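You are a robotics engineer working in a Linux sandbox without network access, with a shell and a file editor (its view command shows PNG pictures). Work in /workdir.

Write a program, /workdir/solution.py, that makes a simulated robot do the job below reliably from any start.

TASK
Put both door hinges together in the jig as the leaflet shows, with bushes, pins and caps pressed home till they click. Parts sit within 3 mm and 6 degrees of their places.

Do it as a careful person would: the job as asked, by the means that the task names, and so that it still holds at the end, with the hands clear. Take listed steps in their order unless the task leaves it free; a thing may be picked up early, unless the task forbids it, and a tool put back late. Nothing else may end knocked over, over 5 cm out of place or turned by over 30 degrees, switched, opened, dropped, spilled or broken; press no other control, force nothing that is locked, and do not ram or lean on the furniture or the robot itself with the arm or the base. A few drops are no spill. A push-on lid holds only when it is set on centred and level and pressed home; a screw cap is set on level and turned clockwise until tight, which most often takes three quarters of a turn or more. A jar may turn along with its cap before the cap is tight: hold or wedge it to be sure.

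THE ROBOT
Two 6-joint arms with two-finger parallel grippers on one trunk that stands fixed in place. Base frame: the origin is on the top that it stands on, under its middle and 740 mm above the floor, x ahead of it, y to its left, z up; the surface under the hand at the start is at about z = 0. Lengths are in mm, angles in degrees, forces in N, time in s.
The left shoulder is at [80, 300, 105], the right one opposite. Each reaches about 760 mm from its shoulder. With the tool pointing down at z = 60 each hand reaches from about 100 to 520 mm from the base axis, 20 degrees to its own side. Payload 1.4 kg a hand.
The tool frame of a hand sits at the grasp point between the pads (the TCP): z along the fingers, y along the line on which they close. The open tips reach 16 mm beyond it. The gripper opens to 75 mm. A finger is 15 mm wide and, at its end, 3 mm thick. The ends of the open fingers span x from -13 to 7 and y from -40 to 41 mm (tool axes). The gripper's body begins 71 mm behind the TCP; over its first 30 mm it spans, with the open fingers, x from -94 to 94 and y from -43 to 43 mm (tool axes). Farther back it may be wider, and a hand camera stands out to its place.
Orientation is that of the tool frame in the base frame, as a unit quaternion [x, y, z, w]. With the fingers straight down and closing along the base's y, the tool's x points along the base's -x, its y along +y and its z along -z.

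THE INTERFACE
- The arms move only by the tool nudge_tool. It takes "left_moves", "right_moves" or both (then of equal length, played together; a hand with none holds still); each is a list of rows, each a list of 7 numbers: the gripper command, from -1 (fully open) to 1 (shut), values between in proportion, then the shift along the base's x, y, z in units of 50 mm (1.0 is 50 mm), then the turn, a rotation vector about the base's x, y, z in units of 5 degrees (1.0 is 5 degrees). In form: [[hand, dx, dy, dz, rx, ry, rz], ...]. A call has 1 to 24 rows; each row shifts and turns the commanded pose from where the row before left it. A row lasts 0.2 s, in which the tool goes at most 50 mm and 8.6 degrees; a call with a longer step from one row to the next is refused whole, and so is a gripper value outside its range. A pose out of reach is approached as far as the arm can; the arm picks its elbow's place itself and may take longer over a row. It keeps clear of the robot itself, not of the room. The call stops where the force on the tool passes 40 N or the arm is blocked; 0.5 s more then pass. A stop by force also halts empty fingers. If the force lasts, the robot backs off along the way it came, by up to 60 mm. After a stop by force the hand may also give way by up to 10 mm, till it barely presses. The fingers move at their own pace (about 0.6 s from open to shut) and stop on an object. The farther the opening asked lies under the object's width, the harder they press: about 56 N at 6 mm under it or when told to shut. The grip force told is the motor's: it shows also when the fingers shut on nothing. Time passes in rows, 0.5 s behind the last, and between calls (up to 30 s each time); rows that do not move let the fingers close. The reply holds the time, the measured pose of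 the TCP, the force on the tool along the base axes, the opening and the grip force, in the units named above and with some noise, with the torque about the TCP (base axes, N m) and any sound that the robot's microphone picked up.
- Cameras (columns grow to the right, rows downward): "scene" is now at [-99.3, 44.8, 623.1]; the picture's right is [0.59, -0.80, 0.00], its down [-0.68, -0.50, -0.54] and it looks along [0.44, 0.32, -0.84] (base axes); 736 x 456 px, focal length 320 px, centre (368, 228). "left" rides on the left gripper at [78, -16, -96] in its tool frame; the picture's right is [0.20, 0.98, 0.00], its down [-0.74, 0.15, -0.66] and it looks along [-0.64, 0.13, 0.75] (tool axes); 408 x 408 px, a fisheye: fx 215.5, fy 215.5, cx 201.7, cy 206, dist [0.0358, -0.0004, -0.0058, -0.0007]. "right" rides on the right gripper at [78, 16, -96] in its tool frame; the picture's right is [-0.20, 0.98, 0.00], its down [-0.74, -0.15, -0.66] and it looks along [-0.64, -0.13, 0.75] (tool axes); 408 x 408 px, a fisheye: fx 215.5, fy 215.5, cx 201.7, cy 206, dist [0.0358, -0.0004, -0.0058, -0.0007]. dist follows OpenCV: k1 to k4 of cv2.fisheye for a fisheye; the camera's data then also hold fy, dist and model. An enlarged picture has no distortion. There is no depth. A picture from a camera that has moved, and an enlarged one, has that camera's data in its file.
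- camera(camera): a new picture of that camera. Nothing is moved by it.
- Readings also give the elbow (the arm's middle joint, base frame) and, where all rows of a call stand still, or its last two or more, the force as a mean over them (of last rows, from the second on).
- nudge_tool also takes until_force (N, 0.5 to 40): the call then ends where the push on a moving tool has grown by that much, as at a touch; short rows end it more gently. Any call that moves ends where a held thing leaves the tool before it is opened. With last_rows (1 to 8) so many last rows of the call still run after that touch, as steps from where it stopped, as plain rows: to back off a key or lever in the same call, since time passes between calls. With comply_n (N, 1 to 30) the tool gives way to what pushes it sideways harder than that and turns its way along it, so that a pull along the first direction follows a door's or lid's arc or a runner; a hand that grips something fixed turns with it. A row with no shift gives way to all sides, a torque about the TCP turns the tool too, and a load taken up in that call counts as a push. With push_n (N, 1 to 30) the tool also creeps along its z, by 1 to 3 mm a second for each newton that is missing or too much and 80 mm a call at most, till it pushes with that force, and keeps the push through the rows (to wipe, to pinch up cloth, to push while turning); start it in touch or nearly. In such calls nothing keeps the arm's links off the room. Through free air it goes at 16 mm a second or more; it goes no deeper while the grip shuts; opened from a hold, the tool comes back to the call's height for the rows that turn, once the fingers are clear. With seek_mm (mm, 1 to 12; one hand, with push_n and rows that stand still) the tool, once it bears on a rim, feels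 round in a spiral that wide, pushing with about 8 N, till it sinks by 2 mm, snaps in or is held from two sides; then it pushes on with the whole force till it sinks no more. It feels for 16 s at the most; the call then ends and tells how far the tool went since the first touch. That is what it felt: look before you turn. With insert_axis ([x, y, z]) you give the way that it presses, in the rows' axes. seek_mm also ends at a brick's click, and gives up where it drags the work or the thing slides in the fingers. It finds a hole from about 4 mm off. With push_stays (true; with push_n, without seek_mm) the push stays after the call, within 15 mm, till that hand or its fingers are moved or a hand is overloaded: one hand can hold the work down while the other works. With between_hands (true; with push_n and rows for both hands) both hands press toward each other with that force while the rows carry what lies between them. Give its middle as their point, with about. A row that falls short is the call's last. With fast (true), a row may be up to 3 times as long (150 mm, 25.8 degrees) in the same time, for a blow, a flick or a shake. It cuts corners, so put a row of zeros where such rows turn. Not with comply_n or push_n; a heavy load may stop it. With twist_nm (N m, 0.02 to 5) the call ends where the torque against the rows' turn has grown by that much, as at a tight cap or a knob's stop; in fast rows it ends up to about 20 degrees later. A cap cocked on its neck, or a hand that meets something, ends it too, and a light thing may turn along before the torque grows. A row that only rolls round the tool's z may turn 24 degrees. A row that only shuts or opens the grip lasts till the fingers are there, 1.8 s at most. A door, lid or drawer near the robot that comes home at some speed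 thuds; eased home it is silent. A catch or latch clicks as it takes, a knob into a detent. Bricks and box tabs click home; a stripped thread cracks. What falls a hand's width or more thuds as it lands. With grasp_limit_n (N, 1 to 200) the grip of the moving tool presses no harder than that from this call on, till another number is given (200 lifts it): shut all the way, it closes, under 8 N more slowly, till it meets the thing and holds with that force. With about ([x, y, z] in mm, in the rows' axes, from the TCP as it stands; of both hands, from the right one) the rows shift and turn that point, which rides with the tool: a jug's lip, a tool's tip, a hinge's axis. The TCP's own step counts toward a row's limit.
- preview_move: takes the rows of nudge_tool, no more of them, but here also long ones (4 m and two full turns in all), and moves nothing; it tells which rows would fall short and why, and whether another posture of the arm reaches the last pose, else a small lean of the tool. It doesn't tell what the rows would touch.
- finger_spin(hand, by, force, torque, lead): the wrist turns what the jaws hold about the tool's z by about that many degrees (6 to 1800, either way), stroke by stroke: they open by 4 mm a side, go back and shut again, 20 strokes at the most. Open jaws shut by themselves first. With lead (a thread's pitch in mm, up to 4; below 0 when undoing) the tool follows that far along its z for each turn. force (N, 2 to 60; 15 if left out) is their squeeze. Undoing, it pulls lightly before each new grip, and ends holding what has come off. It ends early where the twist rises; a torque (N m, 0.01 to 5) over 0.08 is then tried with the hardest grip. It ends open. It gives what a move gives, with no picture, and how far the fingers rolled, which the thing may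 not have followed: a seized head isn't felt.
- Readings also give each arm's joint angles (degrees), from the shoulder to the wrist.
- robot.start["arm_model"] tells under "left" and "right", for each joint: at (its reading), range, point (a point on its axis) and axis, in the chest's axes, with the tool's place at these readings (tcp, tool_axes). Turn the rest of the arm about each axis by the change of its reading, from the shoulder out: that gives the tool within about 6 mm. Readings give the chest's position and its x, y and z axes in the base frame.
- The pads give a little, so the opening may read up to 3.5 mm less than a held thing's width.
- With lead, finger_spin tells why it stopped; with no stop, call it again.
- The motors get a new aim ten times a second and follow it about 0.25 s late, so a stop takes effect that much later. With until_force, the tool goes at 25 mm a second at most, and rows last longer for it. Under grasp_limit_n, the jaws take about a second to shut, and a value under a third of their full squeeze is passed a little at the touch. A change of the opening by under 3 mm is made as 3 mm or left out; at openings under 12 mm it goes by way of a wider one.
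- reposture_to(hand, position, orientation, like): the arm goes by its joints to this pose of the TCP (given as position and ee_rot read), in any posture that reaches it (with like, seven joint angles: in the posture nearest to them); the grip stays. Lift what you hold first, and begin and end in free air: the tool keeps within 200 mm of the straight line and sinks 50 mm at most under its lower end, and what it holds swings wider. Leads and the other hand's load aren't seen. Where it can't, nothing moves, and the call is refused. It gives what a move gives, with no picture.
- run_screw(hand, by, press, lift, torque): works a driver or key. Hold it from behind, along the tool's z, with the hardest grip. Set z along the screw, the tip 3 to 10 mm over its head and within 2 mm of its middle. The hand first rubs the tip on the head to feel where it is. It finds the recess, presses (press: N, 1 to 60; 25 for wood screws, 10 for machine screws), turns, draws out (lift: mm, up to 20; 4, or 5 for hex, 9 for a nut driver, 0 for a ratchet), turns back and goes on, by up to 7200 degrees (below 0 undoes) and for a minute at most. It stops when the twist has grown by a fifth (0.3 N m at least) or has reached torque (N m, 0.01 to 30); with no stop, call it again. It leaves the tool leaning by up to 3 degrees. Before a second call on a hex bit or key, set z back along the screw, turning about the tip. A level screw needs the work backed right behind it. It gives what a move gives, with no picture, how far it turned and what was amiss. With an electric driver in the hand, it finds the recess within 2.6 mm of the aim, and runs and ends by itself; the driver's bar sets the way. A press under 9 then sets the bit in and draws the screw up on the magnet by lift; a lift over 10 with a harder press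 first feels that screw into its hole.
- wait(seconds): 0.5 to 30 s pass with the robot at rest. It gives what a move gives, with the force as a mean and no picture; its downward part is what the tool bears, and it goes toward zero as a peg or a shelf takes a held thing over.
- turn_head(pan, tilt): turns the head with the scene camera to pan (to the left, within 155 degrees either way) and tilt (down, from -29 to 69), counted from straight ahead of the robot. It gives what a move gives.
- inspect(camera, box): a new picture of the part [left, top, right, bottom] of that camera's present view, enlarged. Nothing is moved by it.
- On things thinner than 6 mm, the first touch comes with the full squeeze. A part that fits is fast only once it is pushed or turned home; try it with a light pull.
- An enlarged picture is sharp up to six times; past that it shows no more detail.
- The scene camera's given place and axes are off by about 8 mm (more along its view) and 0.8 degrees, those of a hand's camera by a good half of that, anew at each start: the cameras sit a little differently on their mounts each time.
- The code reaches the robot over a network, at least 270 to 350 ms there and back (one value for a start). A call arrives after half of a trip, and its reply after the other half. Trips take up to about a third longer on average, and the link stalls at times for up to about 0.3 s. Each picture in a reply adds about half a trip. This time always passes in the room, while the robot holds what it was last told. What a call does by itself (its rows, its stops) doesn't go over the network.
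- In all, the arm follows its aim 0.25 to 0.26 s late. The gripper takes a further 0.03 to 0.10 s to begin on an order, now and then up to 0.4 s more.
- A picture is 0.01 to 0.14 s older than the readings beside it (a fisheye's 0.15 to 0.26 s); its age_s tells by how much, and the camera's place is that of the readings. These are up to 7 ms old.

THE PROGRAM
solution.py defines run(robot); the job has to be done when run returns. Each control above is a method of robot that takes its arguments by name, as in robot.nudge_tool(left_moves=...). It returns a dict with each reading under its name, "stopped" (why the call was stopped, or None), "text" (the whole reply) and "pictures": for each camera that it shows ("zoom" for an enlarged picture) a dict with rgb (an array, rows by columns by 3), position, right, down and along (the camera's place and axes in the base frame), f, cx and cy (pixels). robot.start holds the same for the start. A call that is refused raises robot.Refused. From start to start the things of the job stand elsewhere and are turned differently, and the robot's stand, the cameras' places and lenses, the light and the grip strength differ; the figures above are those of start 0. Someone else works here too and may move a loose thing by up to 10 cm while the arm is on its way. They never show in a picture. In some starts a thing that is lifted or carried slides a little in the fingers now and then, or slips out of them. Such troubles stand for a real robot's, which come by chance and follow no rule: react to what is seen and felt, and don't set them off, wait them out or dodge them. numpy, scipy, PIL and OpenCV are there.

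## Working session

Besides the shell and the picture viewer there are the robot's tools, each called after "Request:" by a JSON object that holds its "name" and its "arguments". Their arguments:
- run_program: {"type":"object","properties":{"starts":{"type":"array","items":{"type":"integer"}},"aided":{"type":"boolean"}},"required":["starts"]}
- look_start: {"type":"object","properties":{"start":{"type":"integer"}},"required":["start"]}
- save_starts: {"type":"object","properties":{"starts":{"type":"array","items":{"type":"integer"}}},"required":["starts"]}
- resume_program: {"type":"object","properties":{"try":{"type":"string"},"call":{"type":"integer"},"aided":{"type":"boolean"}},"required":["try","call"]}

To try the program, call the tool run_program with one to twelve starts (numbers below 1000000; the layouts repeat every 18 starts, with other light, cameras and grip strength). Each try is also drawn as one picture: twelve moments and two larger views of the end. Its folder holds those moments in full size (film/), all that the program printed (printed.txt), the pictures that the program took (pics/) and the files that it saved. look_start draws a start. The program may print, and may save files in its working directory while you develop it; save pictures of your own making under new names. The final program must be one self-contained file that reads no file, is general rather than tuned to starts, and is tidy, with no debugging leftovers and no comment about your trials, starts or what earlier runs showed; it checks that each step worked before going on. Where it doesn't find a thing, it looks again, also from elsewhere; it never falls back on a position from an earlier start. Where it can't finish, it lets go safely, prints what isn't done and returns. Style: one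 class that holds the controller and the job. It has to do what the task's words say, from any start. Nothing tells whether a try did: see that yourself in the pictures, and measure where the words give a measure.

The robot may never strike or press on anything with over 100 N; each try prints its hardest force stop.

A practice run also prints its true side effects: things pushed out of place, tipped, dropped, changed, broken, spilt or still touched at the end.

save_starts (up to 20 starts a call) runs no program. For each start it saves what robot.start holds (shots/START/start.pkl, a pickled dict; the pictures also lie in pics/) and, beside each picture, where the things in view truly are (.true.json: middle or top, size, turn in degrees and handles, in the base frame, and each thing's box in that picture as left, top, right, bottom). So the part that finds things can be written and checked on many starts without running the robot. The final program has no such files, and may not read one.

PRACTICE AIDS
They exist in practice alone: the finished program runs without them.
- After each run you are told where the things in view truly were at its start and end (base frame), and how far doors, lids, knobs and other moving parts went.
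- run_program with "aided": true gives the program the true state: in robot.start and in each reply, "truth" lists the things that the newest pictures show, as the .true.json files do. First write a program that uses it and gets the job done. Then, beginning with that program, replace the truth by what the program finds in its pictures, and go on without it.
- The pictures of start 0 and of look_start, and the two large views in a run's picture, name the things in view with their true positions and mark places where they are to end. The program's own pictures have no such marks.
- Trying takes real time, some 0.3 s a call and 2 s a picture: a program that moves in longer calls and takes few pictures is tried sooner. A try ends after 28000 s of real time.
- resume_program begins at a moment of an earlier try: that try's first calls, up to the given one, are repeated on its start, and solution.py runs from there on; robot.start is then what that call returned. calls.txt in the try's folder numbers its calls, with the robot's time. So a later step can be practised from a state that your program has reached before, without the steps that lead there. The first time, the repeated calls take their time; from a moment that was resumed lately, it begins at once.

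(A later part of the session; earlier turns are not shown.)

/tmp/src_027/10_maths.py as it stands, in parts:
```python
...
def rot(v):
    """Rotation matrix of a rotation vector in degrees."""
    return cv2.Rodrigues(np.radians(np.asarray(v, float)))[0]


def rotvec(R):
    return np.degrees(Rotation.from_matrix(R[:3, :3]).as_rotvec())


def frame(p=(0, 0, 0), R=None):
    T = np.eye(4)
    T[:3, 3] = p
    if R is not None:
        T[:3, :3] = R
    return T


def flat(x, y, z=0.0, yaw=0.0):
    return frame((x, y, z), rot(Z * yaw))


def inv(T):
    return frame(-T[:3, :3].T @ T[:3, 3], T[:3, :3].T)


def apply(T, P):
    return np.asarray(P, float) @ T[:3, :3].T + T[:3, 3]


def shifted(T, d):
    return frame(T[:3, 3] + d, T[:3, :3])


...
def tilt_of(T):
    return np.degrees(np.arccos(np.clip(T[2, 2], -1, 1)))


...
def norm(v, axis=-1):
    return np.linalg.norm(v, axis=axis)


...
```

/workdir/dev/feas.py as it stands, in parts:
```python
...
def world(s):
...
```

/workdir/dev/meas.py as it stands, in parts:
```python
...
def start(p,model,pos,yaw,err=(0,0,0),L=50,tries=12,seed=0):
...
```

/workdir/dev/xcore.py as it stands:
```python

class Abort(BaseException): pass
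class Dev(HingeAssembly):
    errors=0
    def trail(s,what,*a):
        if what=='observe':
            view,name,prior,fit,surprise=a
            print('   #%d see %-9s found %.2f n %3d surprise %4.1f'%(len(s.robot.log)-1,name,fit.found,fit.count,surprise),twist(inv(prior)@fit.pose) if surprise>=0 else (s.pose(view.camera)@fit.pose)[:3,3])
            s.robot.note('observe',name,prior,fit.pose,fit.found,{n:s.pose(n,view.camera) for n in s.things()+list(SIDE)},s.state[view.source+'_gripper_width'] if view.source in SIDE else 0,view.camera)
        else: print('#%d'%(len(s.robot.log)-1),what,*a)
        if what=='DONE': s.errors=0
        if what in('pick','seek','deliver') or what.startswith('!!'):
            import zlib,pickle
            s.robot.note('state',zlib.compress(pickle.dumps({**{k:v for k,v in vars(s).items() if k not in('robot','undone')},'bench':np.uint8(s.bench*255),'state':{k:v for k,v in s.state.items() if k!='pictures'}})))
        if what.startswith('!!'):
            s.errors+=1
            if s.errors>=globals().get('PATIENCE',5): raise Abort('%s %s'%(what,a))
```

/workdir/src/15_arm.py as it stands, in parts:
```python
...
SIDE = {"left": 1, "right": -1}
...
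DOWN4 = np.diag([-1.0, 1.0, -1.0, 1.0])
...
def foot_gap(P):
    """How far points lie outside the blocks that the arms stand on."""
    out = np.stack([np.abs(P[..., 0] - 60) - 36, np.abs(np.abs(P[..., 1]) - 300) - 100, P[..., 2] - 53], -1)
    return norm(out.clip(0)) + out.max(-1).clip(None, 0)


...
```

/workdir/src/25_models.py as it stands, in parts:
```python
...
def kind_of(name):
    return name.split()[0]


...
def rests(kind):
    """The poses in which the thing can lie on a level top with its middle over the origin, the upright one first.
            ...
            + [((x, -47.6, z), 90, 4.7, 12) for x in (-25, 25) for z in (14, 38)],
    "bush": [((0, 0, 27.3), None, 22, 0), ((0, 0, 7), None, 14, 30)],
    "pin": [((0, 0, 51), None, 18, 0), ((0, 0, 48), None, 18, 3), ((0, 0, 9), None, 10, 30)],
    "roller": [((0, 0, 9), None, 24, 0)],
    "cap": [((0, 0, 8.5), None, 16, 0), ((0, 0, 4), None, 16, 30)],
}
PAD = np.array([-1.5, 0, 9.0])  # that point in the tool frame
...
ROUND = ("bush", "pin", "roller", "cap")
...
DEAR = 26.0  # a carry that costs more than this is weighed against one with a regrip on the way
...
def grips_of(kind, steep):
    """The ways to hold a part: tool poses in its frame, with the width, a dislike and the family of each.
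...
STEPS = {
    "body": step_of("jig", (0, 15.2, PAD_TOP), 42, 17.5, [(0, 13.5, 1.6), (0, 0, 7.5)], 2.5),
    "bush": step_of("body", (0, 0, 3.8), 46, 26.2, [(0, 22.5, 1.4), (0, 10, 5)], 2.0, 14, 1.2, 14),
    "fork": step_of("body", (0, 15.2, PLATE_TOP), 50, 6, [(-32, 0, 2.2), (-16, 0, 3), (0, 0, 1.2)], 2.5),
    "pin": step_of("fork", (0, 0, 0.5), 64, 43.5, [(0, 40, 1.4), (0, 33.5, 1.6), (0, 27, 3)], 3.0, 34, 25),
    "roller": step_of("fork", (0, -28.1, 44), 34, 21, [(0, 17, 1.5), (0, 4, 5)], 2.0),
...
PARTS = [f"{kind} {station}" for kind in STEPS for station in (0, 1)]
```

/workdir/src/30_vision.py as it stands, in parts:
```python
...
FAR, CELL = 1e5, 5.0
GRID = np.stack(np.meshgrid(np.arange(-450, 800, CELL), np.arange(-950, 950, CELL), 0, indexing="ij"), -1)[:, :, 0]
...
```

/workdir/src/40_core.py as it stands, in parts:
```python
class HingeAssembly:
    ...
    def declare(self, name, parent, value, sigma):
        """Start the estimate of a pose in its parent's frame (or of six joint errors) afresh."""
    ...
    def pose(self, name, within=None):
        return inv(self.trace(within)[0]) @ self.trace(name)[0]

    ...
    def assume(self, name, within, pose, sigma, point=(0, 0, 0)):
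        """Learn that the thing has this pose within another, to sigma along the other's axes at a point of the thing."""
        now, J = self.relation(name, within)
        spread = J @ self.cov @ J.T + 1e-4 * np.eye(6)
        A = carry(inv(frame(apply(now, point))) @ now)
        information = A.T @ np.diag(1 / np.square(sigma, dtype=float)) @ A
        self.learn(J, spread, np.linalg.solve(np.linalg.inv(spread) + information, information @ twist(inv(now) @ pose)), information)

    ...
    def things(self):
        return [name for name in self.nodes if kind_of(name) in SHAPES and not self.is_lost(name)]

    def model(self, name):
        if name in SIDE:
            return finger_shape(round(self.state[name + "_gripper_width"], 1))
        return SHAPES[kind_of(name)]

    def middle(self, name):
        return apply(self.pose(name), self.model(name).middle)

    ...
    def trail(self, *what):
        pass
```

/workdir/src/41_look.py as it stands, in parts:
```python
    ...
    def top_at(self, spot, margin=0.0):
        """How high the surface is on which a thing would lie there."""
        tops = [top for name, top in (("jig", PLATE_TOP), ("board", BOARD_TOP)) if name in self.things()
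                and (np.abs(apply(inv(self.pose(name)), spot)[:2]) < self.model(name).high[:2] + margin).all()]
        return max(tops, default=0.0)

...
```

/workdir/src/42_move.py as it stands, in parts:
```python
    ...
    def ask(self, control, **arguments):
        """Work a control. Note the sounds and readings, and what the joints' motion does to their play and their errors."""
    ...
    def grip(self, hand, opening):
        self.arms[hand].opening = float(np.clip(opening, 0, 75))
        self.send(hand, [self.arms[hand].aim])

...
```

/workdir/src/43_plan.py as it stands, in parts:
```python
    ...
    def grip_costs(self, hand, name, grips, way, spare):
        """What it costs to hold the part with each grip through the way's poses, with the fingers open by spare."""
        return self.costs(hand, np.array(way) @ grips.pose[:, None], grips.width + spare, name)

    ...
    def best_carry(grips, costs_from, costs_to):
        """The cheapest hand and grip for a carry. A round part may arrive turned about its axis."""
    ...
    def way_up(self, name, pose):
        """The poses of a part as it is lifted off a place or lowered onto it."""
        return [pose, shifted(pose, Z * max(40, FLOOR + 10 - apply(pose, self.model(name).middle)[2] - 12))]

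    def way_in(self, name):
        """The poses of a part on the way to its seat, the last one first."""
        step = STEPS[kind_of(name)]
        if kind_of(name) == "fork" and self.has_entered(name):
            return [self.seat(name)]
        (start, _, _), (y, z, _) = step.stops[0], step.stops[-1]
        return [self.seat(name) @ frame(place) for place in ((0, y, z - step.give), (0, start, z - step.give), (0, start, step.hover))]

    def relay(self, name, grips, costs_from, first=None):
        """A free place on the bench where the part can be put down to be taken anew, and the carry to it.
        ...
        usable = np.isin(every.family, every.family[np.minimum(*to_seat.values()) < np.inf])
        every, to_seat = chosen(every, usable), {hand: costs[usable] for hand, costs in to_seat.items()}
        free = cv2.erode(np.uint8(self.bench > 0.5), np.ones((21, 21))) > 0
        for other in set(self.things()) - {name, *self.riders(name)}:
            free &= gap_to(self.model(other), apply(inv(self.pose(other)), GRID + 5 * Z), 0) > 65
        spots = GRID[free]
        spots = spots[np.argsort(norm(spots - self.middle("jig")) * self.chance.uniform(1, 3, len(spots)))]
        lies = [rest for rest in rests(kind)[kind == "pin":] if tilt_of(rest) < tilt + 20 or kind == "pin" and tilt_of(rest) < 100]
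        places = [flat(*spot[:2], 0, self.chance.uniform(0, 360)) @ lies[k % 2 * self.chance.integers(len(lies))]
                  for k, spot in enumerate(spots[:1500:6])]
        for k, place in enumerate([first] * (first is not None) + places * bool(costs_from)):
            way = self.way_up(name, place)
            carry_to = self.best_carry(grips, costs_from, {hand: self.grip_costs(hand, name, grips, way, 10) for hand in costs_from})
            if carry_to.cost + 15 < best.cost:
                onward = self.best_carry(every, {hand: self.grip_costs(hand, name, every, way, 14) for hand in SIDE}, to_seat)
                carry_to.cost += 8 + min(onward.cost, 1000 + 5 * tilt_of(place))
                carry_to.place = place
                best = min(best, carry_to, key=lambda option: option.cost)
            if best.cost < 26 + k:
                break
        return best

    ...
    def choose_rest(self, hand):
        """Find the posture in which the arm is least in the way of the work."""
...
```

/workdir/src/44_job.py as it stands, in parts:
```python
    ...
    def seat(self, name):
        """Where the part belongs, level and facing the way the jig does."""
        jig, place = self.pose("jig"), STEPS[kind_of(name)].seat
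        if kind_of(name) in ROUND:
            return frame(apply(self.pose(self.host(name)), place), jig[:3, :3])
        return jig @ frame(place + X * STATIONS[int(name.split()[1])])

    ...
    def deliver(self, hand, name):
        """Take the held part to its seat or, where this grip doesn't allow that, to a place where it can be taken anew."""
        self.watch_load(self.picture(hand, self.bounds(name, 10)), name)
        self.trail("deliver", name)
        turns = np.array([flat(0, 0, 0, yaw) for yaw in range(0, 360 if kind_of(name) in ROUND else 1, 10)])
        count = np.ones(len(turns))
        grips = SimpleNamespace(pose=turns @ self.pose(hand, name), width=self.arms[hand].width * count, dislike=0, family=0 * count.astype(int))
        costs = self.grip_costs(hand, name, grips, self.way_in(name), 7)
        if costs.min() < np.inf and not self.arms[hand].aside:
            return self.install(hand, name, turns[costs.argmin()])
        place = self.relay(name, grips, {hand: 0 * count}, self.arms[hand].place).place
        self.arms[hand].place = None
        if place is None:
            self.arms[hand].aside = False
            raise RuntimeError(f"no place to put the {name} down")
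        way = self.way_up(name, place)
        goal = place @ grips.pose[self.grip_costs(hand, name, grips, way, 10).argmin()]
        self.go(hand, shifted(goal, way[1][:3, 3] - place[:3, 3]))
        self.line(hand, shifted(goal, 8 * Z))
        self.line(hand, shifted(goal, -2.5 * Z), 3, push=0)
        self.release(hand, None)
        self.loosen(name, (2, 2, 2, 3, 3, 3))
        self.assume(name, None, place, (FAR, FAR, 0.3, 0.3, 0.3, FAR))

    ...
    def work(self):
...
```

```bash
cd /workdir/dev; cat feas.py | head -30; cat > chain.py <<'EOF'
"""chain.py layout: can each fallen part get to its seat?"""
import sys; args=sys.argv[1:]; sys.argv=sys.argv[:1]
from feas import *
c=world(int(args[0])); rng=np.random.default_rng(1)
for kind in args[1:]:
  name=kind+' 0'
  for h,k in (('body','body 0'),('fork','fork 0')):
      if list(STEPS).index(kind)>list(STEPS).index(h): c.declare(k,None,c.seat(k),np.zeros(6))
  for i,rest in enumerate(rests(kind)):
    if i==0: continue
    for trial in range(2):
        for _ in range(999):
            p=c.middle('jig')+np.r_[rng.uniform(-220,220,2),0]
            if not c.top_at(p,50) and c.bench[int((p[0]+450)/5),int((p[1]+950)/5)]>.5 and foot_gap(p*(1,1,0))>60 and norm(p)>120 and all(norm(c.middle(n)-p)>70 for n in c.things()): break
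        c.declare(name,None,flat(*p[:2],0,rng.uniform(0,360))@rest,np.zeros(6)); out=[]; t=time.time()
        for hop in range(5):
            grips=grips_of(kind,True); pose=c.pose(name)
            here={h:c.grip_costs(h,name,grips,c.way_up(name,pose),14) for h in SIDE}
            plan=c.best_carry(grips,here,{h:c.grip_costs(h,name,grips,c.way_in(name),7) for h in SIDE})
            if plan.cost>=DEAR: plan=min(plan,c.relay(name,grips,here),key=lambda o:o.cost)
            if plan.cost==np.inf: out.append('NO WAY'); break
            out.append('%.0f(w%.0f p%.0f)->%s'%(plan.cost,plan.width,tilt_of(pose@plan.grip@DOWN4),'seat' if plan.place is None else '%.0f'%tilt_of(plan.place)))
            if plan.place is None: break
            c.declare(name,None,plan.place,np.zeros(6))
        print(kind,i,'%.0f'%tilt_of(rest),p[:2].round(),' '.join(out),'%.0fs'%(time.time()-t),flush=True)
  c.nodes[name].lost=True
EOF
(timeout 500 python3 chain.py 0 body bush cap > /tmp/o1 2>&1 & timeout 500 python3 chain.py 0 fork pin roller > /tmp/o2 2>&1; wait); cat /tmp/o1 /tmp/o2
```

```text
from lib import *
exec(''.join(open(f).read()+'\n' for f in sorted(glob.glob('/workdir/src/4*.py'))))
L=pickle.load(open('/workdir/dev/layouts.pkl','rb'))
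for s_,j_ in {3:(159.3,-194.2,-45),10:(159.3,-194.2,-45),8:(124.8,-200,-90),12:(124.8,200,-90)}.items(): L[s_]['jig']=j_
def world(s):
    r=SimpleNamespace(start=pickle.load(open(f'/workdir/shots/{s}/start.pkl','rb'))); d=HingeAssembly(r); J=flat(*L[s]['jig'][:2],0,L[s]['jig'][2]); sg=(1,)*6
    d.declare('jig',None,J,sg); c={}
    for t in L[s]['things']:
        k={'body leaf':'body','forked door leaf':'fork','hinge parts board':'board','leaflet':'leaflet'}.get(t['name'])
        if not k: continue
        T=flat(*t['centre'][:2],0,t['yaw'])@frame((0,{'body':-19.5,'fork':18}.get(k,0),0)); n=k if k in('board','leaflet') else '%s %d'%(k,c.setdefault(k,0)); c[k]=c.get(k,0)+1
        d.declare(n,None,T,sg)
    if 'leaflet' not in d.nodes: d.declare('leaflet',None,J@frame((0,340,0)),sg)
    d.wall=np.r_[-J[:3,1],(d.bounds('leaflet')@J[:3,1]).max()]
    if 'board' in d.nodes:
      for k,(x,z) in BOARD.items():
        for i,y in enumerate((-40,40)): d.declare('%s %d'%(k,i),None,d.pose('board')@frame((x,y,z)),sg)
    for h in SIDE: d.choose_rest(h)
    return d
if __name__=='__main__':
  for s in map(int,sys.argv[1:]):
    d=world(s); out=[]; t=time.time()
    for n in PARTS:
        for steep in (False,True):
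            g=grips_of(kind_of(n),steep)
            b={h:d.grip_costs(h,n,g,d.way_in(n),7) for h in SIDE}
            a={h:d.grip_costs(h,n,g,d.way_up(n,d.pose(n)),14) for h in SIDE} if n in d.nodes else {h:0*g.dislike for h in SIDE}
            c=d.best_carry(g,a,b)
            if c.cost<40: break
        if c.cost<1e9: out.append('%s%s p%.0f w%.0f c%.0f'%(n.replace(' ',''),c.hand[0].upper(),tilt_of(c.grip@DOWN4),c.width,c.cost))
body 1 90 [124. 323.] NO WAY 0s
body 1 90 [226. 199.] NO WAY 0s
body 2 90 [109. 282.] NO WAY 0s
body 2 90 [ 13. 278.] NO WAY 0s
body 3 90 [ 87. 259.] NO WAY 0s
body 3 90 [239. 172.] NO WAY 0s
body 4 167 [ 66. 330.] NO WAY 0s
body 4 167 [166. 108.] NO WAY 0s
bush 1 81 [ 82. 446.] 35(w22 p31)->seat 1s
bush 1 81 [ 63. 436.] NO WAY 1s
bush 2 180 [329. 311.] NO WAY 1s
bush 2 180 [358. 295.] NO WAY 1s
cap 1 90 [307. 173.] NO WAY 2s
cap 1 90 [ 77. 174.] NO WAY 1s
cap 2 180 [ 46. 336.] NO WAY 1s
cap 2 180 [193. 132.] NO WAY 2s
fork 1 90 [124. 323.] NO WAY 0s
fork 1 90 [226. 199.] NO WAY 0s
fork 2 90 [109. 282.] NO WAY 0s
fork 2 90 [ 13. 278.] NO WAY 0s
fork 3 90 [ 87. 259.] NO WAY 0s
fork 3 90 [239. 172.] 55(w8 p42)->seat 0s
fork 4 131 [ 66. 330.] NO WAY 0s
fork 4 131 [166. 108.] NO WAY 0s
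fork 5 134 [ 82. 446.] NO WAY 0s
fork 5 134 [ 63. 436.] NO WAY 0s
fork 6 134 [329. 311.] NO WAY 0s
fork 6 134 [358. 295.] NO WAY 0s
fork 7 151 [307. 173.] NO WAY 0s
fork 7 151 [ 77. 174.] NO WAY 0s
pin 1 85 [ 46. 336.] NO WAY 2s
pin 1 85 [193. 132.] NO WAY 2s
pin 2 180 [ 18. 420.] NO WAY 2s
pin 2 180 [169. 156.] NO WAY 2s
roller 1 90 [432. 410.] 35(w24 p40)->seat 1s
roller 1 90 [284. 297.] NO WAY 1s
```

```bash
cd /workdir/dev; python3 - <<'EOF'
s=open('feas.py').read()
s=s.replace("    for h in SIDE: d.choose_rest(h)\n","    G=apply(inv(J),GRID); d.bench=np.float32((G[...,1]>-230)&(G[...,1]<420)&(abs(GRID[...,1])<850)&(foot_gap(GRID)>0)&(norm(GRID)>60))\n    for h in SIDE: d.choose_rest(h)\n")
open('feas.py','w').write(s)
EOF
(timeout 550 python3 chain.py 0 body bush cap > /tmp/o1 2>&1 & timeout 550 python3 chain.py 0 fork pin roller > /tmp/o2 2>&1; wait); cat /tmp/o1 /tmp/o2
```

```text
body 1 90 [ 61. 484.] 98(w26 p30)->90 41(w26 p64)->seat 1s
body 1 90 [424. 294.] 41(w26 p64)->seat 0s
body 2 90 [200.  94.] 64(w6 p35)->0 19(w6 p30)->seat 1s
body 2 90 [373. 328.] 79(w6 p43)->90 35(w6 p35)->seat 1s
body 3 90 [367. 291.] 1490(w6 p35)->90 1490(w6 p43)->90 1490(w6 p52)->90 1490(w6 p52)->90 1490(w6 p52)->90 2s
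body 3 90 [422. 133.] 1490(w6 p35)->90 1490(w6 p35)->90 1490(w6 p35)->90 1490(w6 p35)->90 1490(w6 p35)->90 3s
body 4 167 [257.  78.] 79(w6 p42)->90 34(w6 p35)->seat 1s
body 4 167 [387. 358.] 1491(w6 p42)->90 70(w6 p35)->90 29(w6 p35)->seat 2s
bush 1 81 [172.  70.] 64(w22 p9)->81 29(w22 p21)->seat 4s
bush 1 81 [ 84. 505.] 66(w22 p1)->81 32(w22 p41)->seat 3s
bush 2 180 [111.  99.] 1961(w14 p30)->180 1961(w14 p30)->180 1960(w14 p40)->180 1960(w14 p40)->180 1960(w14 p40)->180 12s
bush 2 180 [367. 387.] 1961(w14 p30)->180 1960(w14 p40)->180 1960(w14 p40)->180 1960(w14 p40)->180 1960(w14 p40)->180 11s
cap 1 90 [425. 408.] 36(w16 p30)->seat 3s
cap 1 90 [218. 101.] 32(w16 p20)->seat 3s
cap 2 180 [422. 244.] 1970(w16 p10)->180 1970(w16 p0)->180 1969(w16 p0)->180 1969(w16 p0)->180 1969(w16 p0)->180 11s
cap 2 180 [370. 122.] 1970(w16 p0)->180 1969(w16 p0)->180 1969(w16 p0)->180 1969(w16 p0)->180 1969(w16 p0)->180 11s
fork 1 90 [ 61. 484.] 40(w30 p40)->0 6(w30 p10)->seat 1s
fork 1 90 [401.  84.] 34(w30 p50)->0 6(w30 p10)->seat 1s
fork 2 90 [200.  94.] 59(w5 p52)->0 5(w30 p10)->seat 1s
fork 2 90 [373. 328.] 51(w5 p52)->0 5(w30 p10)->seat 1s
fork 3 90 [ 82. 103.] 45(w5 p61)->0 5(w30 p10)->seat 1s
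fork 3 90 [422. 133.] 98(w5 p25)->90 42(w5 p61)->0 6(w30 p0)->seat 1s
fork 4 131 [391. 253.] 85(w30 p31)->90 51(w8 p41)->seat 1s
fork 4 131 [387. 358.] 1481(w30 p9)->90 63(w8 p41)->0 5(w30 p10)->seat 2s
fork 5 134 [363.  95.] 94(w5 p12)->90 49(w8 p33)->seat 2s
fork 5 134 [ 84. 505.] 95(w5 p18)->90 40(w5 p61)->0 6(w30 p10)->seat 1s
fork 6 134 [111.  99.] 1494(w5 p12)->90 1492(w5 p42)->90 63(w8 p33)->0 6(w30 p10)->seat 3s
fork 6 134 [367. 387.] 98(w5 p36)->90 54(w8 p42)->seat 1s
fork 7 151 [425. 408.] 1493(w5 p41)->90 93(w5 p33)->90 50(w8 p25)->seat 2s
fork 7 151 [401. 370.] 1691(w30 p29)->131 85(w30 p1)->90 53(w8 p41)->seat 2s
pin 1 85 [422. 244.] 35(w18 p35)->seat 6s
pin 1 85 [370. 122.] 64(w18 p5)->85 27(w18 p5)->seat 13s
pin 2 180 [169. 496.] 1944(w18 p0)->180 1944(w18 p0)->180 1944(w18 p0)->180 1944(w18 p0)->180 1944(w18 p0)->180 34s
pin 2 180 [412. 156.] 1945(w18 p0)->180 1944(w18 p0)->180 1944(w18 p0)->180 1944(w18 p0)->180 1944(w18 p0)->180 36s
roller 1 90 [425. 193.] 26(w24 p50)->seat 3s
roller 1 90 [396.  74.] 25(w24 p50)->seat 0s
```

```bash
cd /workdir/dev; cat > t.py <<'EOF'
import sys; sys.argv=sys.argv[:1]
from feas import *
c=world(0)
for name,a,b in (('body 0',3,0),('body 0',2,0),('bush 0',2,1),('cap 0',2,1),('pin 0',2,1)):
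    kind=kind_of(name); g=grips_of(kind,True); ok=[]
    for i in (a,b):
        m=np.zeros(len(g.pose),bool)
        for yaw in range(0,360,20):
            c.declare(name,None,flat(330,480,0,yaw)@rests(kind)[i],np.zeros(6))
            m|=c.grip_costs('left',name,g,c.way_up(name,c.pose(name)),10)<np.inf
        ok.append(m)
        pit=[round(np.degrees(np.arctan2(T[2,0],-T[2,2]))) for T in g.pose]
        print(name,i,sorted({(int(g.width[k]),tuple(apply(g.pose[k],PAD).round().astype(int).tolist()) if kind=='body' else int(g.dislike[k]-min((pit[k]/10)**2,20)),pit[k]) for k in np.flatnonzero(m) if g.width[k]!=25.8 and (kind!='body' or g.width[k]<10)})[:70] if i!=0 or a==3 else '')
    c.nodes[name].lost=True
EOF
python3 t.py | sed 's/), (/|/g; s/, /,/g' | cut -c1-900
```

```text
body 0 3 [(6,(22,49,8),-150|6,(22,49,8),-140|6,(22,49,8),-130|6,(22,49,8),-120|6,(22,49,8),-110|6,(22,49,8),-100|6,(22,49,8),-90|6,(22,49,8),-80|6,(22,49,8),-70|6,(22,49,8),-60|6,(22,49,8),-50|6,(22,49,8),30|6,(22,49,8),40|6,(22,49,8),50|6,(22,49,8),60|6,(22,49,8),70|6,(22,49,8),80|6,(22,49,8),90|6,(22,49,8),100|6,(22,49,8),110|6,(22,49,8),120|6,(22,49,8),130|6,(22,49,8),140|6,(22,49,37),-150|6,(22,49,37),-140|6,(22,49,37),-130|6,(22,49,37),-120|6,(22,49,37),-110|6,(22,49,37),-100|6,(22,49,37),-90|6,(22,49,37),-80|6,(22,49,37),-70|6,(22,49,37),-60|6,(22,49,37),-50|6,(22,49,37),-40|6,(22,49,37),30|6,(22,49,37),40|6,(22,49,37),50|6,(22,49,37),60|6,(22,49,37),70|6,(22,49,37),80|6,(22,49,37),90|6,(22,49,37),100|6,(22,49,37),110|6,(22,49,37),120|6,(22,49,37),130)]
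body 0 0 [(6,(-22,49,8),0|6,(-22,49,37),-60|6,(-22,49,37),-50|6,(-22,49,37),-40|6,(-22,49,37),-30|6,(-22,49,37),-20|6,(-22,49,37),-10|6,(-22,49,37),0|6,(-22,49,37),10|6,(-22,49,37),20|6,(-22,49,37),30|6,(-22,49,37),40|6,(-22,49,37),50|6,(0,49,38),-60|6,(0,49,38),-50|6,(0,49,38),-40|6,(0,49,38),-30|6,(0,49,38),0|6,(22,49,37),-60|6,(22,49,37),-50|6,(22,49,37),-40|6,(22,49,37),-30|6,(22,49,37),-20|6,(22,49,37),-10|6,(22,49,37),0|6,(22,49,37),10|6,(22,49,37),20|6,(22,49,37),30|6,(22,49,37),40|6,(22,49,37),50)]
body 0 2 [(6,(-22,49,8),-150|6,(-22,49,8),-140|6,(-22,49,8),-130|6,(-22,49,8),-120|6,(-22,49,8),-110|6,(-22,49,8),-100|6,(-22,49,8),-90|6,(-22,49,8),-80|6,(-22,49,8),-70|6,(-22,49,8),-60|6,(-22,49,8),-50|6,(-22,49,8),30|6,(-22,49,8),40|6,(-22,49,8),50|6,(-22,49,8),60|6,(-22,49,8),70|6,(-22,49,8),80|6,(-22,49,8),90|6,(-22,49,8),100|6,(-22,49,8),110|6,(-22,49,8),120|6,(-22,49,8),130|6,(-22,49,8),140|6,(-22,49,37),-150|6,(-22,49,37),-140|6,(-22,49,37),-130|6,(-22,49,37),-120|6,(-22,49,37),-110|6,(-22,49,37),-100|6,(-22,49,37),-90|6,(-22,49,37),-80|6,(-22,49,37),-70|6,(-22,49,37),-60|6,(-22,49,37),-50|6,(-22,49,37),-40|6,(-22,49,37),30|6,(-22,49,37),40|6,(-22,49,37),50|6,(-22,49,37),60|6,(-22,49,37),70|6,(-22,49,37),80|6,(-22,49,37),90|6,(-22,49,37),100|6,(-22,49,37),110|6,(-22,49,37),120|6,(-22,49,37),130)]
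body 0 0 
bush 0 2 []
bush 0 1 []
cap 0 2 []
cap 0 1 []
pin 0 2 [(10,30,-170|10,30,-160|10,30,-150|10,30,-140|10,30,-130|10,30,120|10,30,130|10,30,140|10,30,150|10,30,160|10,30,170|10,30,180|10,36,-170|10,36,-160|10,36,-150|10,36,-140|10,36,-130|10,36,120|10,36,130|10,36,140|10,36,150|10,36,160|10,36,170|10,36,180)]
pin 0 1 []
```

```bash
cd /workdir/dev; cat > t.py <<'EOF'
import sys; sys.argv=sys.argv[:1]
from feas import *
c=world(0); print(c.middle('jig'),c.middle('board'))
for name,a,b in (('body 0',3,0),('body 0',2,0),('bush 0',2,1),('cap 0',2,1),('pin 0',2,1)):
    kind=kind_of(name); g=grips_of(kind,True); ok=[]; pit=np.array([round(np.degrees(np.arctan2(T[2,0],-T[2,2]))) for T in g.pose])
    for i in (a,b):
        m=np.zeros(len(g.pose))
        for yaw in range(0,360,20):
            c.declare(name,None,flat(380,300,0,yaw)@rests(kind)[i],np.zeros(6))
            m+=c.grip_costs('left',name,g,c.way_up(name,c.pose(name)),10)<np.inf
        ok.append(m)
        if kind!='body': print(name,i,sorted({(int(g.width[k]),int(g.dislike[k]-min((pit[k]/10)**2,20)),int(pit[k])) for k in np.flatnonzero(m) if abs(pit[k])>90}))
    if kind=='body': print(name,a,[(g.width[k],pit[k],ok[0][k],ok[1][k]) for k in np.flatnonzero(ok[0]*ok[1])])
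    c.nodes[name].lost=True
EOF
python3 t.py | sed 's/np.float64//g;s/np.int64//g; s/), (/|/g; s/, /,/g' | cut -c1-900
```

```text
[217.55 287.02  17.75] [307. 569.  11.]
body 0 3 [((6.1|-50|3.0|8.0)|(6.1|-60|7.0|1.0)|(6.1|50|8.0|1.0)|(6.1|40|8.0|5.0)|(6.1|-40|1.0|9.0)|(6.1|-50|5.0|7.0))]
body 0 2 [((6.1|-50|3.0|8.0)|(6.1|-60|7.0|2.0)|(6.1|50|8.0|1.0)|(6.1|40|8.0|5.0)|(6.1|30|6.0|7.0)|(6.1|-40|1.0|9.0)|(6.1|-50|5.0|8.0))]
bush 0 2 [(14,30,-170|14,30,-160|14,30,-150|14,30,-140|14,30,130|14,30,140|14,30,150|14,30,160|14,30,170|14,30,180|14,36,-170|14,36,-160|14,36,-150|14,36,-140|14,36,130|14,36,140|14,36,150|14,36,160|14,36,170|14,36,180)]
bush 0 1 [(14,36,-100|14,36,100|14,36,110|22,0,-110|22,0,-100|22,0,100|22,0,110|22,6,-130|22,6,-120|22,6,-110|22,6,-100|22,6,100|22,6,110|22,6,120)]
cap 0 2 [(16,30,180|16,36,-170|16,36,-160|16,36,-150|16,36,160|16,36,170|16,36,180)]
cap 0 1 [(16,6,-110|16,6,-100|16,6,100|16,6,110|16,6,120|16,36,-110|16,36,-100|16,36,100|16,36,110|16,36,120)]
pin 0 2 [(10,30,-170|10,30,-160|10,30,-150|10,30,-140|10,30,-130|10,30,120|10,30,130|10,30,140|10,30,150|10,30,160|10,30,170|10,30,180|10,36,-170|10,36,-160|10,36,-150|10,36,-140|10,36,-130|10,36,120|10,36,130|10,36,140|10,36,150|10,36,160|10,36,170|10,36,180|18,9,-170|18,9,170|18,9,180)]
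pin 0 1 [(18,0,-100|18,0,100|18,3,100|18,6,-130|18,6,-120|18,6,-110|18,6,-100|18,6,100|18,6,110|18,6,120|18,9,-130|18,9,-120|18,9,-110|18,9,-100|18,9,100|18,9,110|18,9,120)]
```

```bash
cd /workdir; cat > dev/ed.py <<'EOF'
def sub(path, old, new, count=1):
    s=open(path).read(); assert s.count(old)>=1,(path,old[:60]); open(path,'w').write(s.replace(old,new) if count==0 else s.replace(old,new,count))
def between(path,a,b,new):
    s=open(path).read(); i=s.index(a); j=s.index(b,i+1) if b else len(s); open(path,'w').write(s[:i]+new+s[j:])
A,M,V,C,L,MV,P,J=['/workdir/src/'+x for x in '15_arm.py 25_models.py 30_vision.py 40_core.py 41_look.py 42_move.py 43_plan.py 44_job.py'.split()]
EOF
python3 - <<'EOF'
exec(open('dev/ed.py').read())
sub(M,"((0, 0, 7), None, 14, 30)","((0, 0, 4), None, 14, 30)"); sub(M,"((0, 0, 9), None, 10, 30)","((0, 0, 6), None, 10, 30)"); sub(M,"((0, 0, 4), None, 16, 30)","((0, 0, 2), None, 16, 30)")
sub(P,"places = [flat(*spot[:2], 0, self.chance","places = [flat(*spot[:2], 5 * (kind in ROUND and tilt > 135), self.chance")
sub(P,"1000 + 5 * tilt_of(place))","1000 + 5 * tilt_of(place) + self.chance.uniform(0, 150))")
sub(J,"self.assume(name, None, place, (FAR","self.assume(name, None, shifted(place, -Z * apply(place, self.model(name).dots)[:, 2].min()), (FAR")
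EOF
cat >> dev/xcore.py <<'EOF'
class Dropper(Dev):
    """opens the fingers once for each chosen part somewhere on its way"""
    def send(s,hand,aims,check=False):
        arm=s.arms[hand]; name=arm.load
        if check and name in s.todrop and not arm.aside and len(aims)>5:
            s.todrop.remove(name); k=int(s.rng.uniform(.05,1)**1.5*(len(aims)-3))+1
            if k>1: super().send(hand,aims[:k-1],check)
            rows=[]; last=arm.aim
            for j,aim in enumerate(aims[k-1:k+2]):
                rows.append([float(v) for v in np.r_[1-(arm.width+14)/37.5,np.clip((aim-last)[:3,3]/50,-.55,.55),np.clip(rotvec(aim@inv(last))/5,-.95,.95)]])
                last=frame(last[:3,3]+50*np.array(rows[-1][1:4]),rot(5*np.array(rows[-1][4:]))@last[:3,:3])
            s.ask('nudge_tool',**{hand+'_moves':rows}); arm.aim=last; s.trail('DROPPED',name,s.middle(name))
            return super().send(hand,[arm.aim])
        return super().send(hand,aims,check)
EOF
python3 - <<'EOF'
s=open('/workdir/dev/xcore.py').read()
s=s.replace("        if what=='DONE': s.errors=0\n","        if what in('DONE','FAILED'): s.errors=0\n").replace("raise Abort('%s %s'%(what,a))","raise LookupError('patience %s'%(a,))")
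open('/workdir/dev/xcore.py','w').write(s)
EOF
cat > dev/x7.py <<'EOF'
WATCHDOG=1500; PATIENCE=7
def main(robot):
    d=Dropper(robot); d.rng=np.random.default_rng(int(abs(robot.start['left_position'][0]*1000+robot.start['right_position'][1]*77)))
    d.todrop=[n for n in PARTS if kind_of(n) in('body','fork') or d.rng.random()<.4]
    try: d.work()
    except (RuntimeError,LookupError,Abort) as e: print('!! GAVE UP',repr(e)); _tb.print_exc(file=__import__('sys').stdout)
    print('!! undone',{k:str(v) for k,v in d.undone.items() if 'before' not in str(v)})
EOF
cd dev;  (timeout 550 python3 chain.py 0 body bush cap > /tmp/o1 2>&1 & timeout 550 python3 chain.py 0 pin > /tmp/o2 2>&1; wait); cat /tmp/o1 /tmp/o2; cd ..; ./mkx.sh x5.py
```

```text
body 1 90 [ 61. 484.] 98(w26 p30)->90 41(w26 p64)->seat 1s
body 1 90 [424. 294.] 41(w26 p64)->seat 1s
body 2 90 [200.  94.] 58(w6 p43)->0 11(w6 p0)->seat 1s
body 2 90 [373. 328.] 79(w6 p35)->90 34(w6 p35)->seat 1s
body 3 90 [367. 291.] 1502(w6 p27)->90 1500(w6 p21)->90 50(w6 p43)->0 11(w6 p0)->seat 2s
body 3 90 [422. 133.] 1506(w6 p52)->90 1494(w6 p21)->90 1512(w6 p19)->90 1502(w6 p35)->90 48(w6 p43)->0 4s
body 4 167 [257.  78.] 76(w6 p33)->90 31(w6 p35)->seat 1s
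body 4 167 [387. 358.] 72(w6 p33)->90 29(w6 p35)->seat 1s
bush 1 81 [172.  70.] 65(w22 p9)->81 30(w22 p21)->seat 5s
bush 1 81 [183. 114.] 39(w22 p31)->seat 4s
bush 2 180 [379. 345.] 1965(w14 p30)->180 1942(w22 p0)->180 1943(w22 p0)->180 1943(w22 p0)->180 1947(w22 p0)->180 14s
bush 2 180 [ 84. 505.] 1969(w14 p10)->180 1947(w22 p0)->180 1945(w22 p0)->180 1948(w22 p0)->180 1951(w22 p0)->180 16s
cap 1 90 [111.  99.] 74(w16 p10)->90 32(w16 p20)->seat 7s
cap 1 90 [367. 387.] 74(w16 p0)->90 35(w16 p30)->seat 5s
cap 2 180 [425. 408.] 102(w16 p50)->90 28(w16 p30)->seat 5s
cap 2 180 [401. 370.] 95(w16 p50)->90 23(w16 p50)->seat 2s
pin 1 85 [ 61. 484.] 64(w18 p5)->85 28(w18 p5)->seat 13s
pin 1 85 [424. 294.] 65(w18 p5)->85 27(w18 p15)->seat 13s
pin 2 180 [200.  94.] 91(w10 p60)->85 27(w18 p16)->seat 15s
pin 2 180 [373. 328.] 96(w10 p60)->85 30(w18 p16)->seat 16s
ok 0.6017773151397705
```

Request:
{"name": "run_program", "arguments": {"starts": [21,31,29,24]}}

```text
start 21: the program ran to its end; ended at 82 s after 47 calls; force stops 0; side effects: none; picture: runs/028_start21/film.png
truly, at the start (base frame, mm): body leaf middle [130.0, 27.0, 22.0], turned -47.0 degrees; forked door leaf middle [-114.0, -151.0, 33.0], turned -73.0 degrees; stop roller middle [289.0, -498.0, 28.0], turned 145.0 degrees; body leaf middle [44.0, 134.0, 22.0], turned -87.0 degrees; forked door leaf middle [-181.0, -50.0, 33.0], turned -23.0 degrees; stop roller middle [335.0, -432.0, 28.0], turned 145.0 degrees; hinge bush middle [330.0, -527.0, 36.0], turned 145.0 degrees; hinge pin middle [372.0, -555.0, 32.0], turned 145.0 degrees; roller cap middle [248.0, -470.0, 29.0], turned 145.0 degrees; hinge bush middle [376.0, -461.0, 36.0], turned 145.0 degrees; hinge pin middle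 [417.0, -489.0, 32.0], turned 145.0 degrees; roller cap middle [294.0, -404.0, 29.0], turned 145.0 degrees; hinge parts board middle [333.0, -479.0, 15.0], turned -35.0 degrees; leaflet middle [341.0, 90.0, 133.0], turned -37.0 degrees
truly, at the end (base frame, mm): body leaf middle [130.0, 27.0, 22.0], turned -47.0 degrees; forked door leaf middle [-114.0, -151.0, 33.0], turned -73.0 degrees; stop roller middle [289.0, -498.0, 28.0], turned 145.0 degrees; body leaf middle [44.0, 134.0, 22.0], turned -87.0 degrees; forked door leaf middle [-181.0, -50.0, 33.0], turned -23.0 degrees; stop roller middle [335.0, -432.0, 28.0], turned 145.0 degrees; hinge bush middle [330.0, -527.0, 36.0], turned 145.0 degrees; hinge pin middle [372.0, -555.0, 32.0], turned 145.0 degrees; roller cap middle [248.0, -470.0, 29.0], turned 145.0 degrees; hinge bush middle [376.0, -461.0, 36.0], turned 145.0 degrees; hinge pin middle [417.0, -489.0, 32.0], turned 145.0 degrees; roller cap middle [294.0, -404.0, 29.0], turned 145.0 degrees; hinge parts board middle [333.0, -479.0, 15.0], turned -35.0 degrees; leaflet middle [341.0, 90.0, 133.0], turned -37.0 degrees
!! undone {'body 0': "'right'", 'body 1': "'right'", 'fork 0': "patience ('fork 1', RuntimeError('the right arm would meet the robot'))"}
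real 45 s, cpu 18 s, 48 calls

start 31: the program ran to its end; ended at 104 s after 73 calls; force stops 0; side effects: none; picture: runs/028_start31/film.png
truly, at the start (base frame, mm): body leaf middle [85.0, -476.0, 22.0], turned 111.0 degrees; forked door leaf middle [374.0, -377.0, 33.0], turned 61.0 degrees; stop roller middle [282.0, 28.0, 28.0], turned -88.0 degrees; body leaf middle [215.0, -462.0, 22.0], turned 94.0 degrees; forked door leaf middle [224.0, -563.0, 33.0], turned 76.0 degrees; stop roller middle [203.0, 25.0, 28.0], turned -88.0 degrees; hinge bush middle [281.0, 78.0, 36.0], turned -88.0 degrees; hinge pin middle [279.0, 128.0, 32.0], turned -88.0 degrees; roller cap middle [284.0, -22.0, 29.0], turned -88.0 degrees; hinge bush middle [201.0, 75.0, 36.0], turned -88.0 degrees; hinge pin middle [199.0, 125.0, 32.0], turned -88.0 degrees; roller cap middle [204.0, -25.0, 29.0], turned -88.0 degrees; hinge parts board middle [242.0, 52.0, 15.0], turned 92.0 degrees
truly, at the end (base frame, mm): body leaf middle [85.0, -476.0, 22.0], turned 111.0 degrees; forked door leaf middle [374.0, -377.0, 33.0], turned 61.0 degrees; stop roller middle [282.0, 28.0, 28.0], turned -88.0 degrees; body leaf middle [190.0, -190.0, 40.0], turned 90.0 degrees; forked door leaf middle [224.0, -563.0, 33.0], turned 76.0 degrees; stop roller middle [203.0, 25.0, 28.0], turned -88.0 degrees; hinge bush middle [281.0, 78.0, 36.0], turned -88.0 degrees; hinge pin middle [279.0, 128.0, 32.0], turned -88.0 degrees; roller cap middle [284.0, -22.0, 29.0], turned -88.0 degrees; hinge bush middle [201.0, 75.0, 36.0], turned -88.0 degrees; hinge pin middle [199.0, 125.0, 32.0], turned -88.0 degrees; roller cap middle [204.0, -25.0, 29.0], turned -88.0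 degrees
!! undone {'body 0': "'right'", 'bush 1': "'right'"}
real 61 s, cpu 17 s, 74 calls

start 29: the program ran to its end; ended at 60 s after 45 calls; force stops 0; side effects: none; picture: runs/028_start29/film.png
truly, at the start (base frame, mm): body leaf middle [174.0, 105.0, 22.0], turned 66.0 degrees; forked door leaf middle [332.0, 110.0, 33.0], turned 92.0 degrees; stop roller middle [399.0, 577.0, 28.0], turned -84.0 degrees; body leaf middle [104.0, -35.0, 22.0], turned 56.0 degrees; forked door leaf middle [336.0, -27.0, 33.0], turned 109.0 degrees; stop roller middle [320.0, 569.0, 28.0], turned -84.0 degrees; hinge bush middle [394.0, 627.0, 36.0], turned -84.0 degrees; hinge pin middle [389.0, 677.0, 32.0], turned -84.0 degrees; roller cap middle [405.0, 527.0, 29.0], turned -84.0 degrees; hinge bush middle [315.0, 619.0, 36.0], turned -84.0 degrees; hinge pin middle [310.0, 668.0, 32.0], turned -84.0 degrees; roller cap middle [325.0, 519.0, 29.0], turned -84.0 degrees; hinge parts board middle [357.0, 598.0, 15.0], turned 96.0 degrees; work gloves middle [-149.0, 762.0, 13.0], turned 82.0 degrees; leaflet middle [-155.0, 385.0, 133.0], turned 91.0 degrees
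truly, at the end (base frame, mm): body leaf middle [174.0, 105.0, 22.0], turned 66.0 degrees; forked door leaf middle [332.0, 110.0, 33.0], turned 92.0 degrees; stop roller middle [399.0, 577.0, 28.0], turned -84.0 degrees; body leaf middle [104.0, -35.0, 22.0], turned 56.0 degrees; forked door leaf middle [336.0, -27.0, 33.0], turned 109.0 degrees; stop roller middle [320.0, 569.0, 28.0], turned -84.0 degrees; hinge bush middle [394.0, 627.0, 36.0], turned -84.0 degrees; hinge pin middle [389.0, 677.0, 32.0], turned -84.0 degrees; roller cap middle [405.0, 527.0, 29.0], turned -84.0 degrees; hinge bush middle [315.0, 619.0, 36.0], turned -84.0 degrees; hinge pin middle [310.0, 668.0, 32.0], turned -84.0 degrees; roller cap middle [325.0, 519.0, 29.0], turned -84.0 degrees; work gloves middle [-149.0, 762.0, 13.0], turned 82.0 degrees; leaflet middle [-155.0, 385.0, 133.0], turned 91.0 degrees; hinge parts board middle [357.0, 598.0, 15.0], turned 96.0 degrees; scrap tray middle [180.0, -730.0, 15.0], turned 87.0 degrees
!! undone {'body 0': "'left'", 'body 1': "'left'"}
real 38 s, cpu 14 s, 46 calls

start 24: the program ran to its end; ended at 67 s after 48 calls; force stops 0; side effects: none; picture: runs/028_start24/film.png
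truly, at the start (base frame, mm): body leaf middle [185.0, 45.0, 22.0], turned -61.0 degrees; forked door leaf middle [78.0, -74.0, 33.0], turned -53.0 degrees; stop roller middle [335.0, -469.0, 28.0], turned 108.0 degrees; body leaf middle [35.0, 133.0, 22.0], turned -17.0 degrees; forked door leaf middle [-84.0, -122.0, 33.0], turned -75.0 degrees; stop roller middle [411.0, -445.0, 28.0], turned 108.0 degrees; hinge bush middle [350.0, -517.0, 36.0], turned 108.0 degrees; hinge pin middle [365.0, -564.0, 32.0], turned 108.0 degrees; roller cap middle [320.0, -421.0, 29.0], turned 108.0 degrees; hinge bush middle [426.0, -492.0, 36.0], turned 108.0 degrees; hinge pin middle [441.0, -540.0, 32.0], turned 108.0 degrees; roller cap middle [396.0, -397.0, 29.0], turned 108.0 degrees; hinge parts board middle [380.0, -481.0, 15.0], turned -72.0 degrees; leaflet middle [523.0, -7.0, 133.0], turned -39.0 degrees
truly, at the end (base frame, mm): body leaf middle [185.0, 45.0, 22.0], turned -61.0 degrees; forked door leaf middle [78.0, -74.0, 33.0], turned -53.0 degrees; stop roller middle [335.0, -469.0, 28.0], turned 108.0 degrees; body leaf middle [35.0, 133.0, 22.0], turned -17.0 degrees; forked door leaf middle [-84.0, -122.0, 33.0], turned -75.0 degrees; stop roller middle [411.0, -445.0, 28.0], turned 108.0 degrees; hinge bush middle [350.0, -517.0, 36.0], turned 108.0 degrees; hinge pin middle [365.0, -564.0, 32.0], turned 108.0 degrees; roller cap middle [320.0, -421.0, 29.0], turned 108.0 degrees; hinge bush middle [426.0, -492.0, 36.0], turned 108.0 degrees; hinge pin middle [441.0, -540.0, 32.0], turned 108.0 degrees; roller cap middle [396.0, -397.0, 29.0], turned 108.0 degrees; hinge parts board middle [380.0, -481.0, 15.0], turned -72.0 degrees
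!! undone {'body 0': "'right'", 'body 1': "'right'"}
real 40 s, cpu 14 s, 49 calls
```

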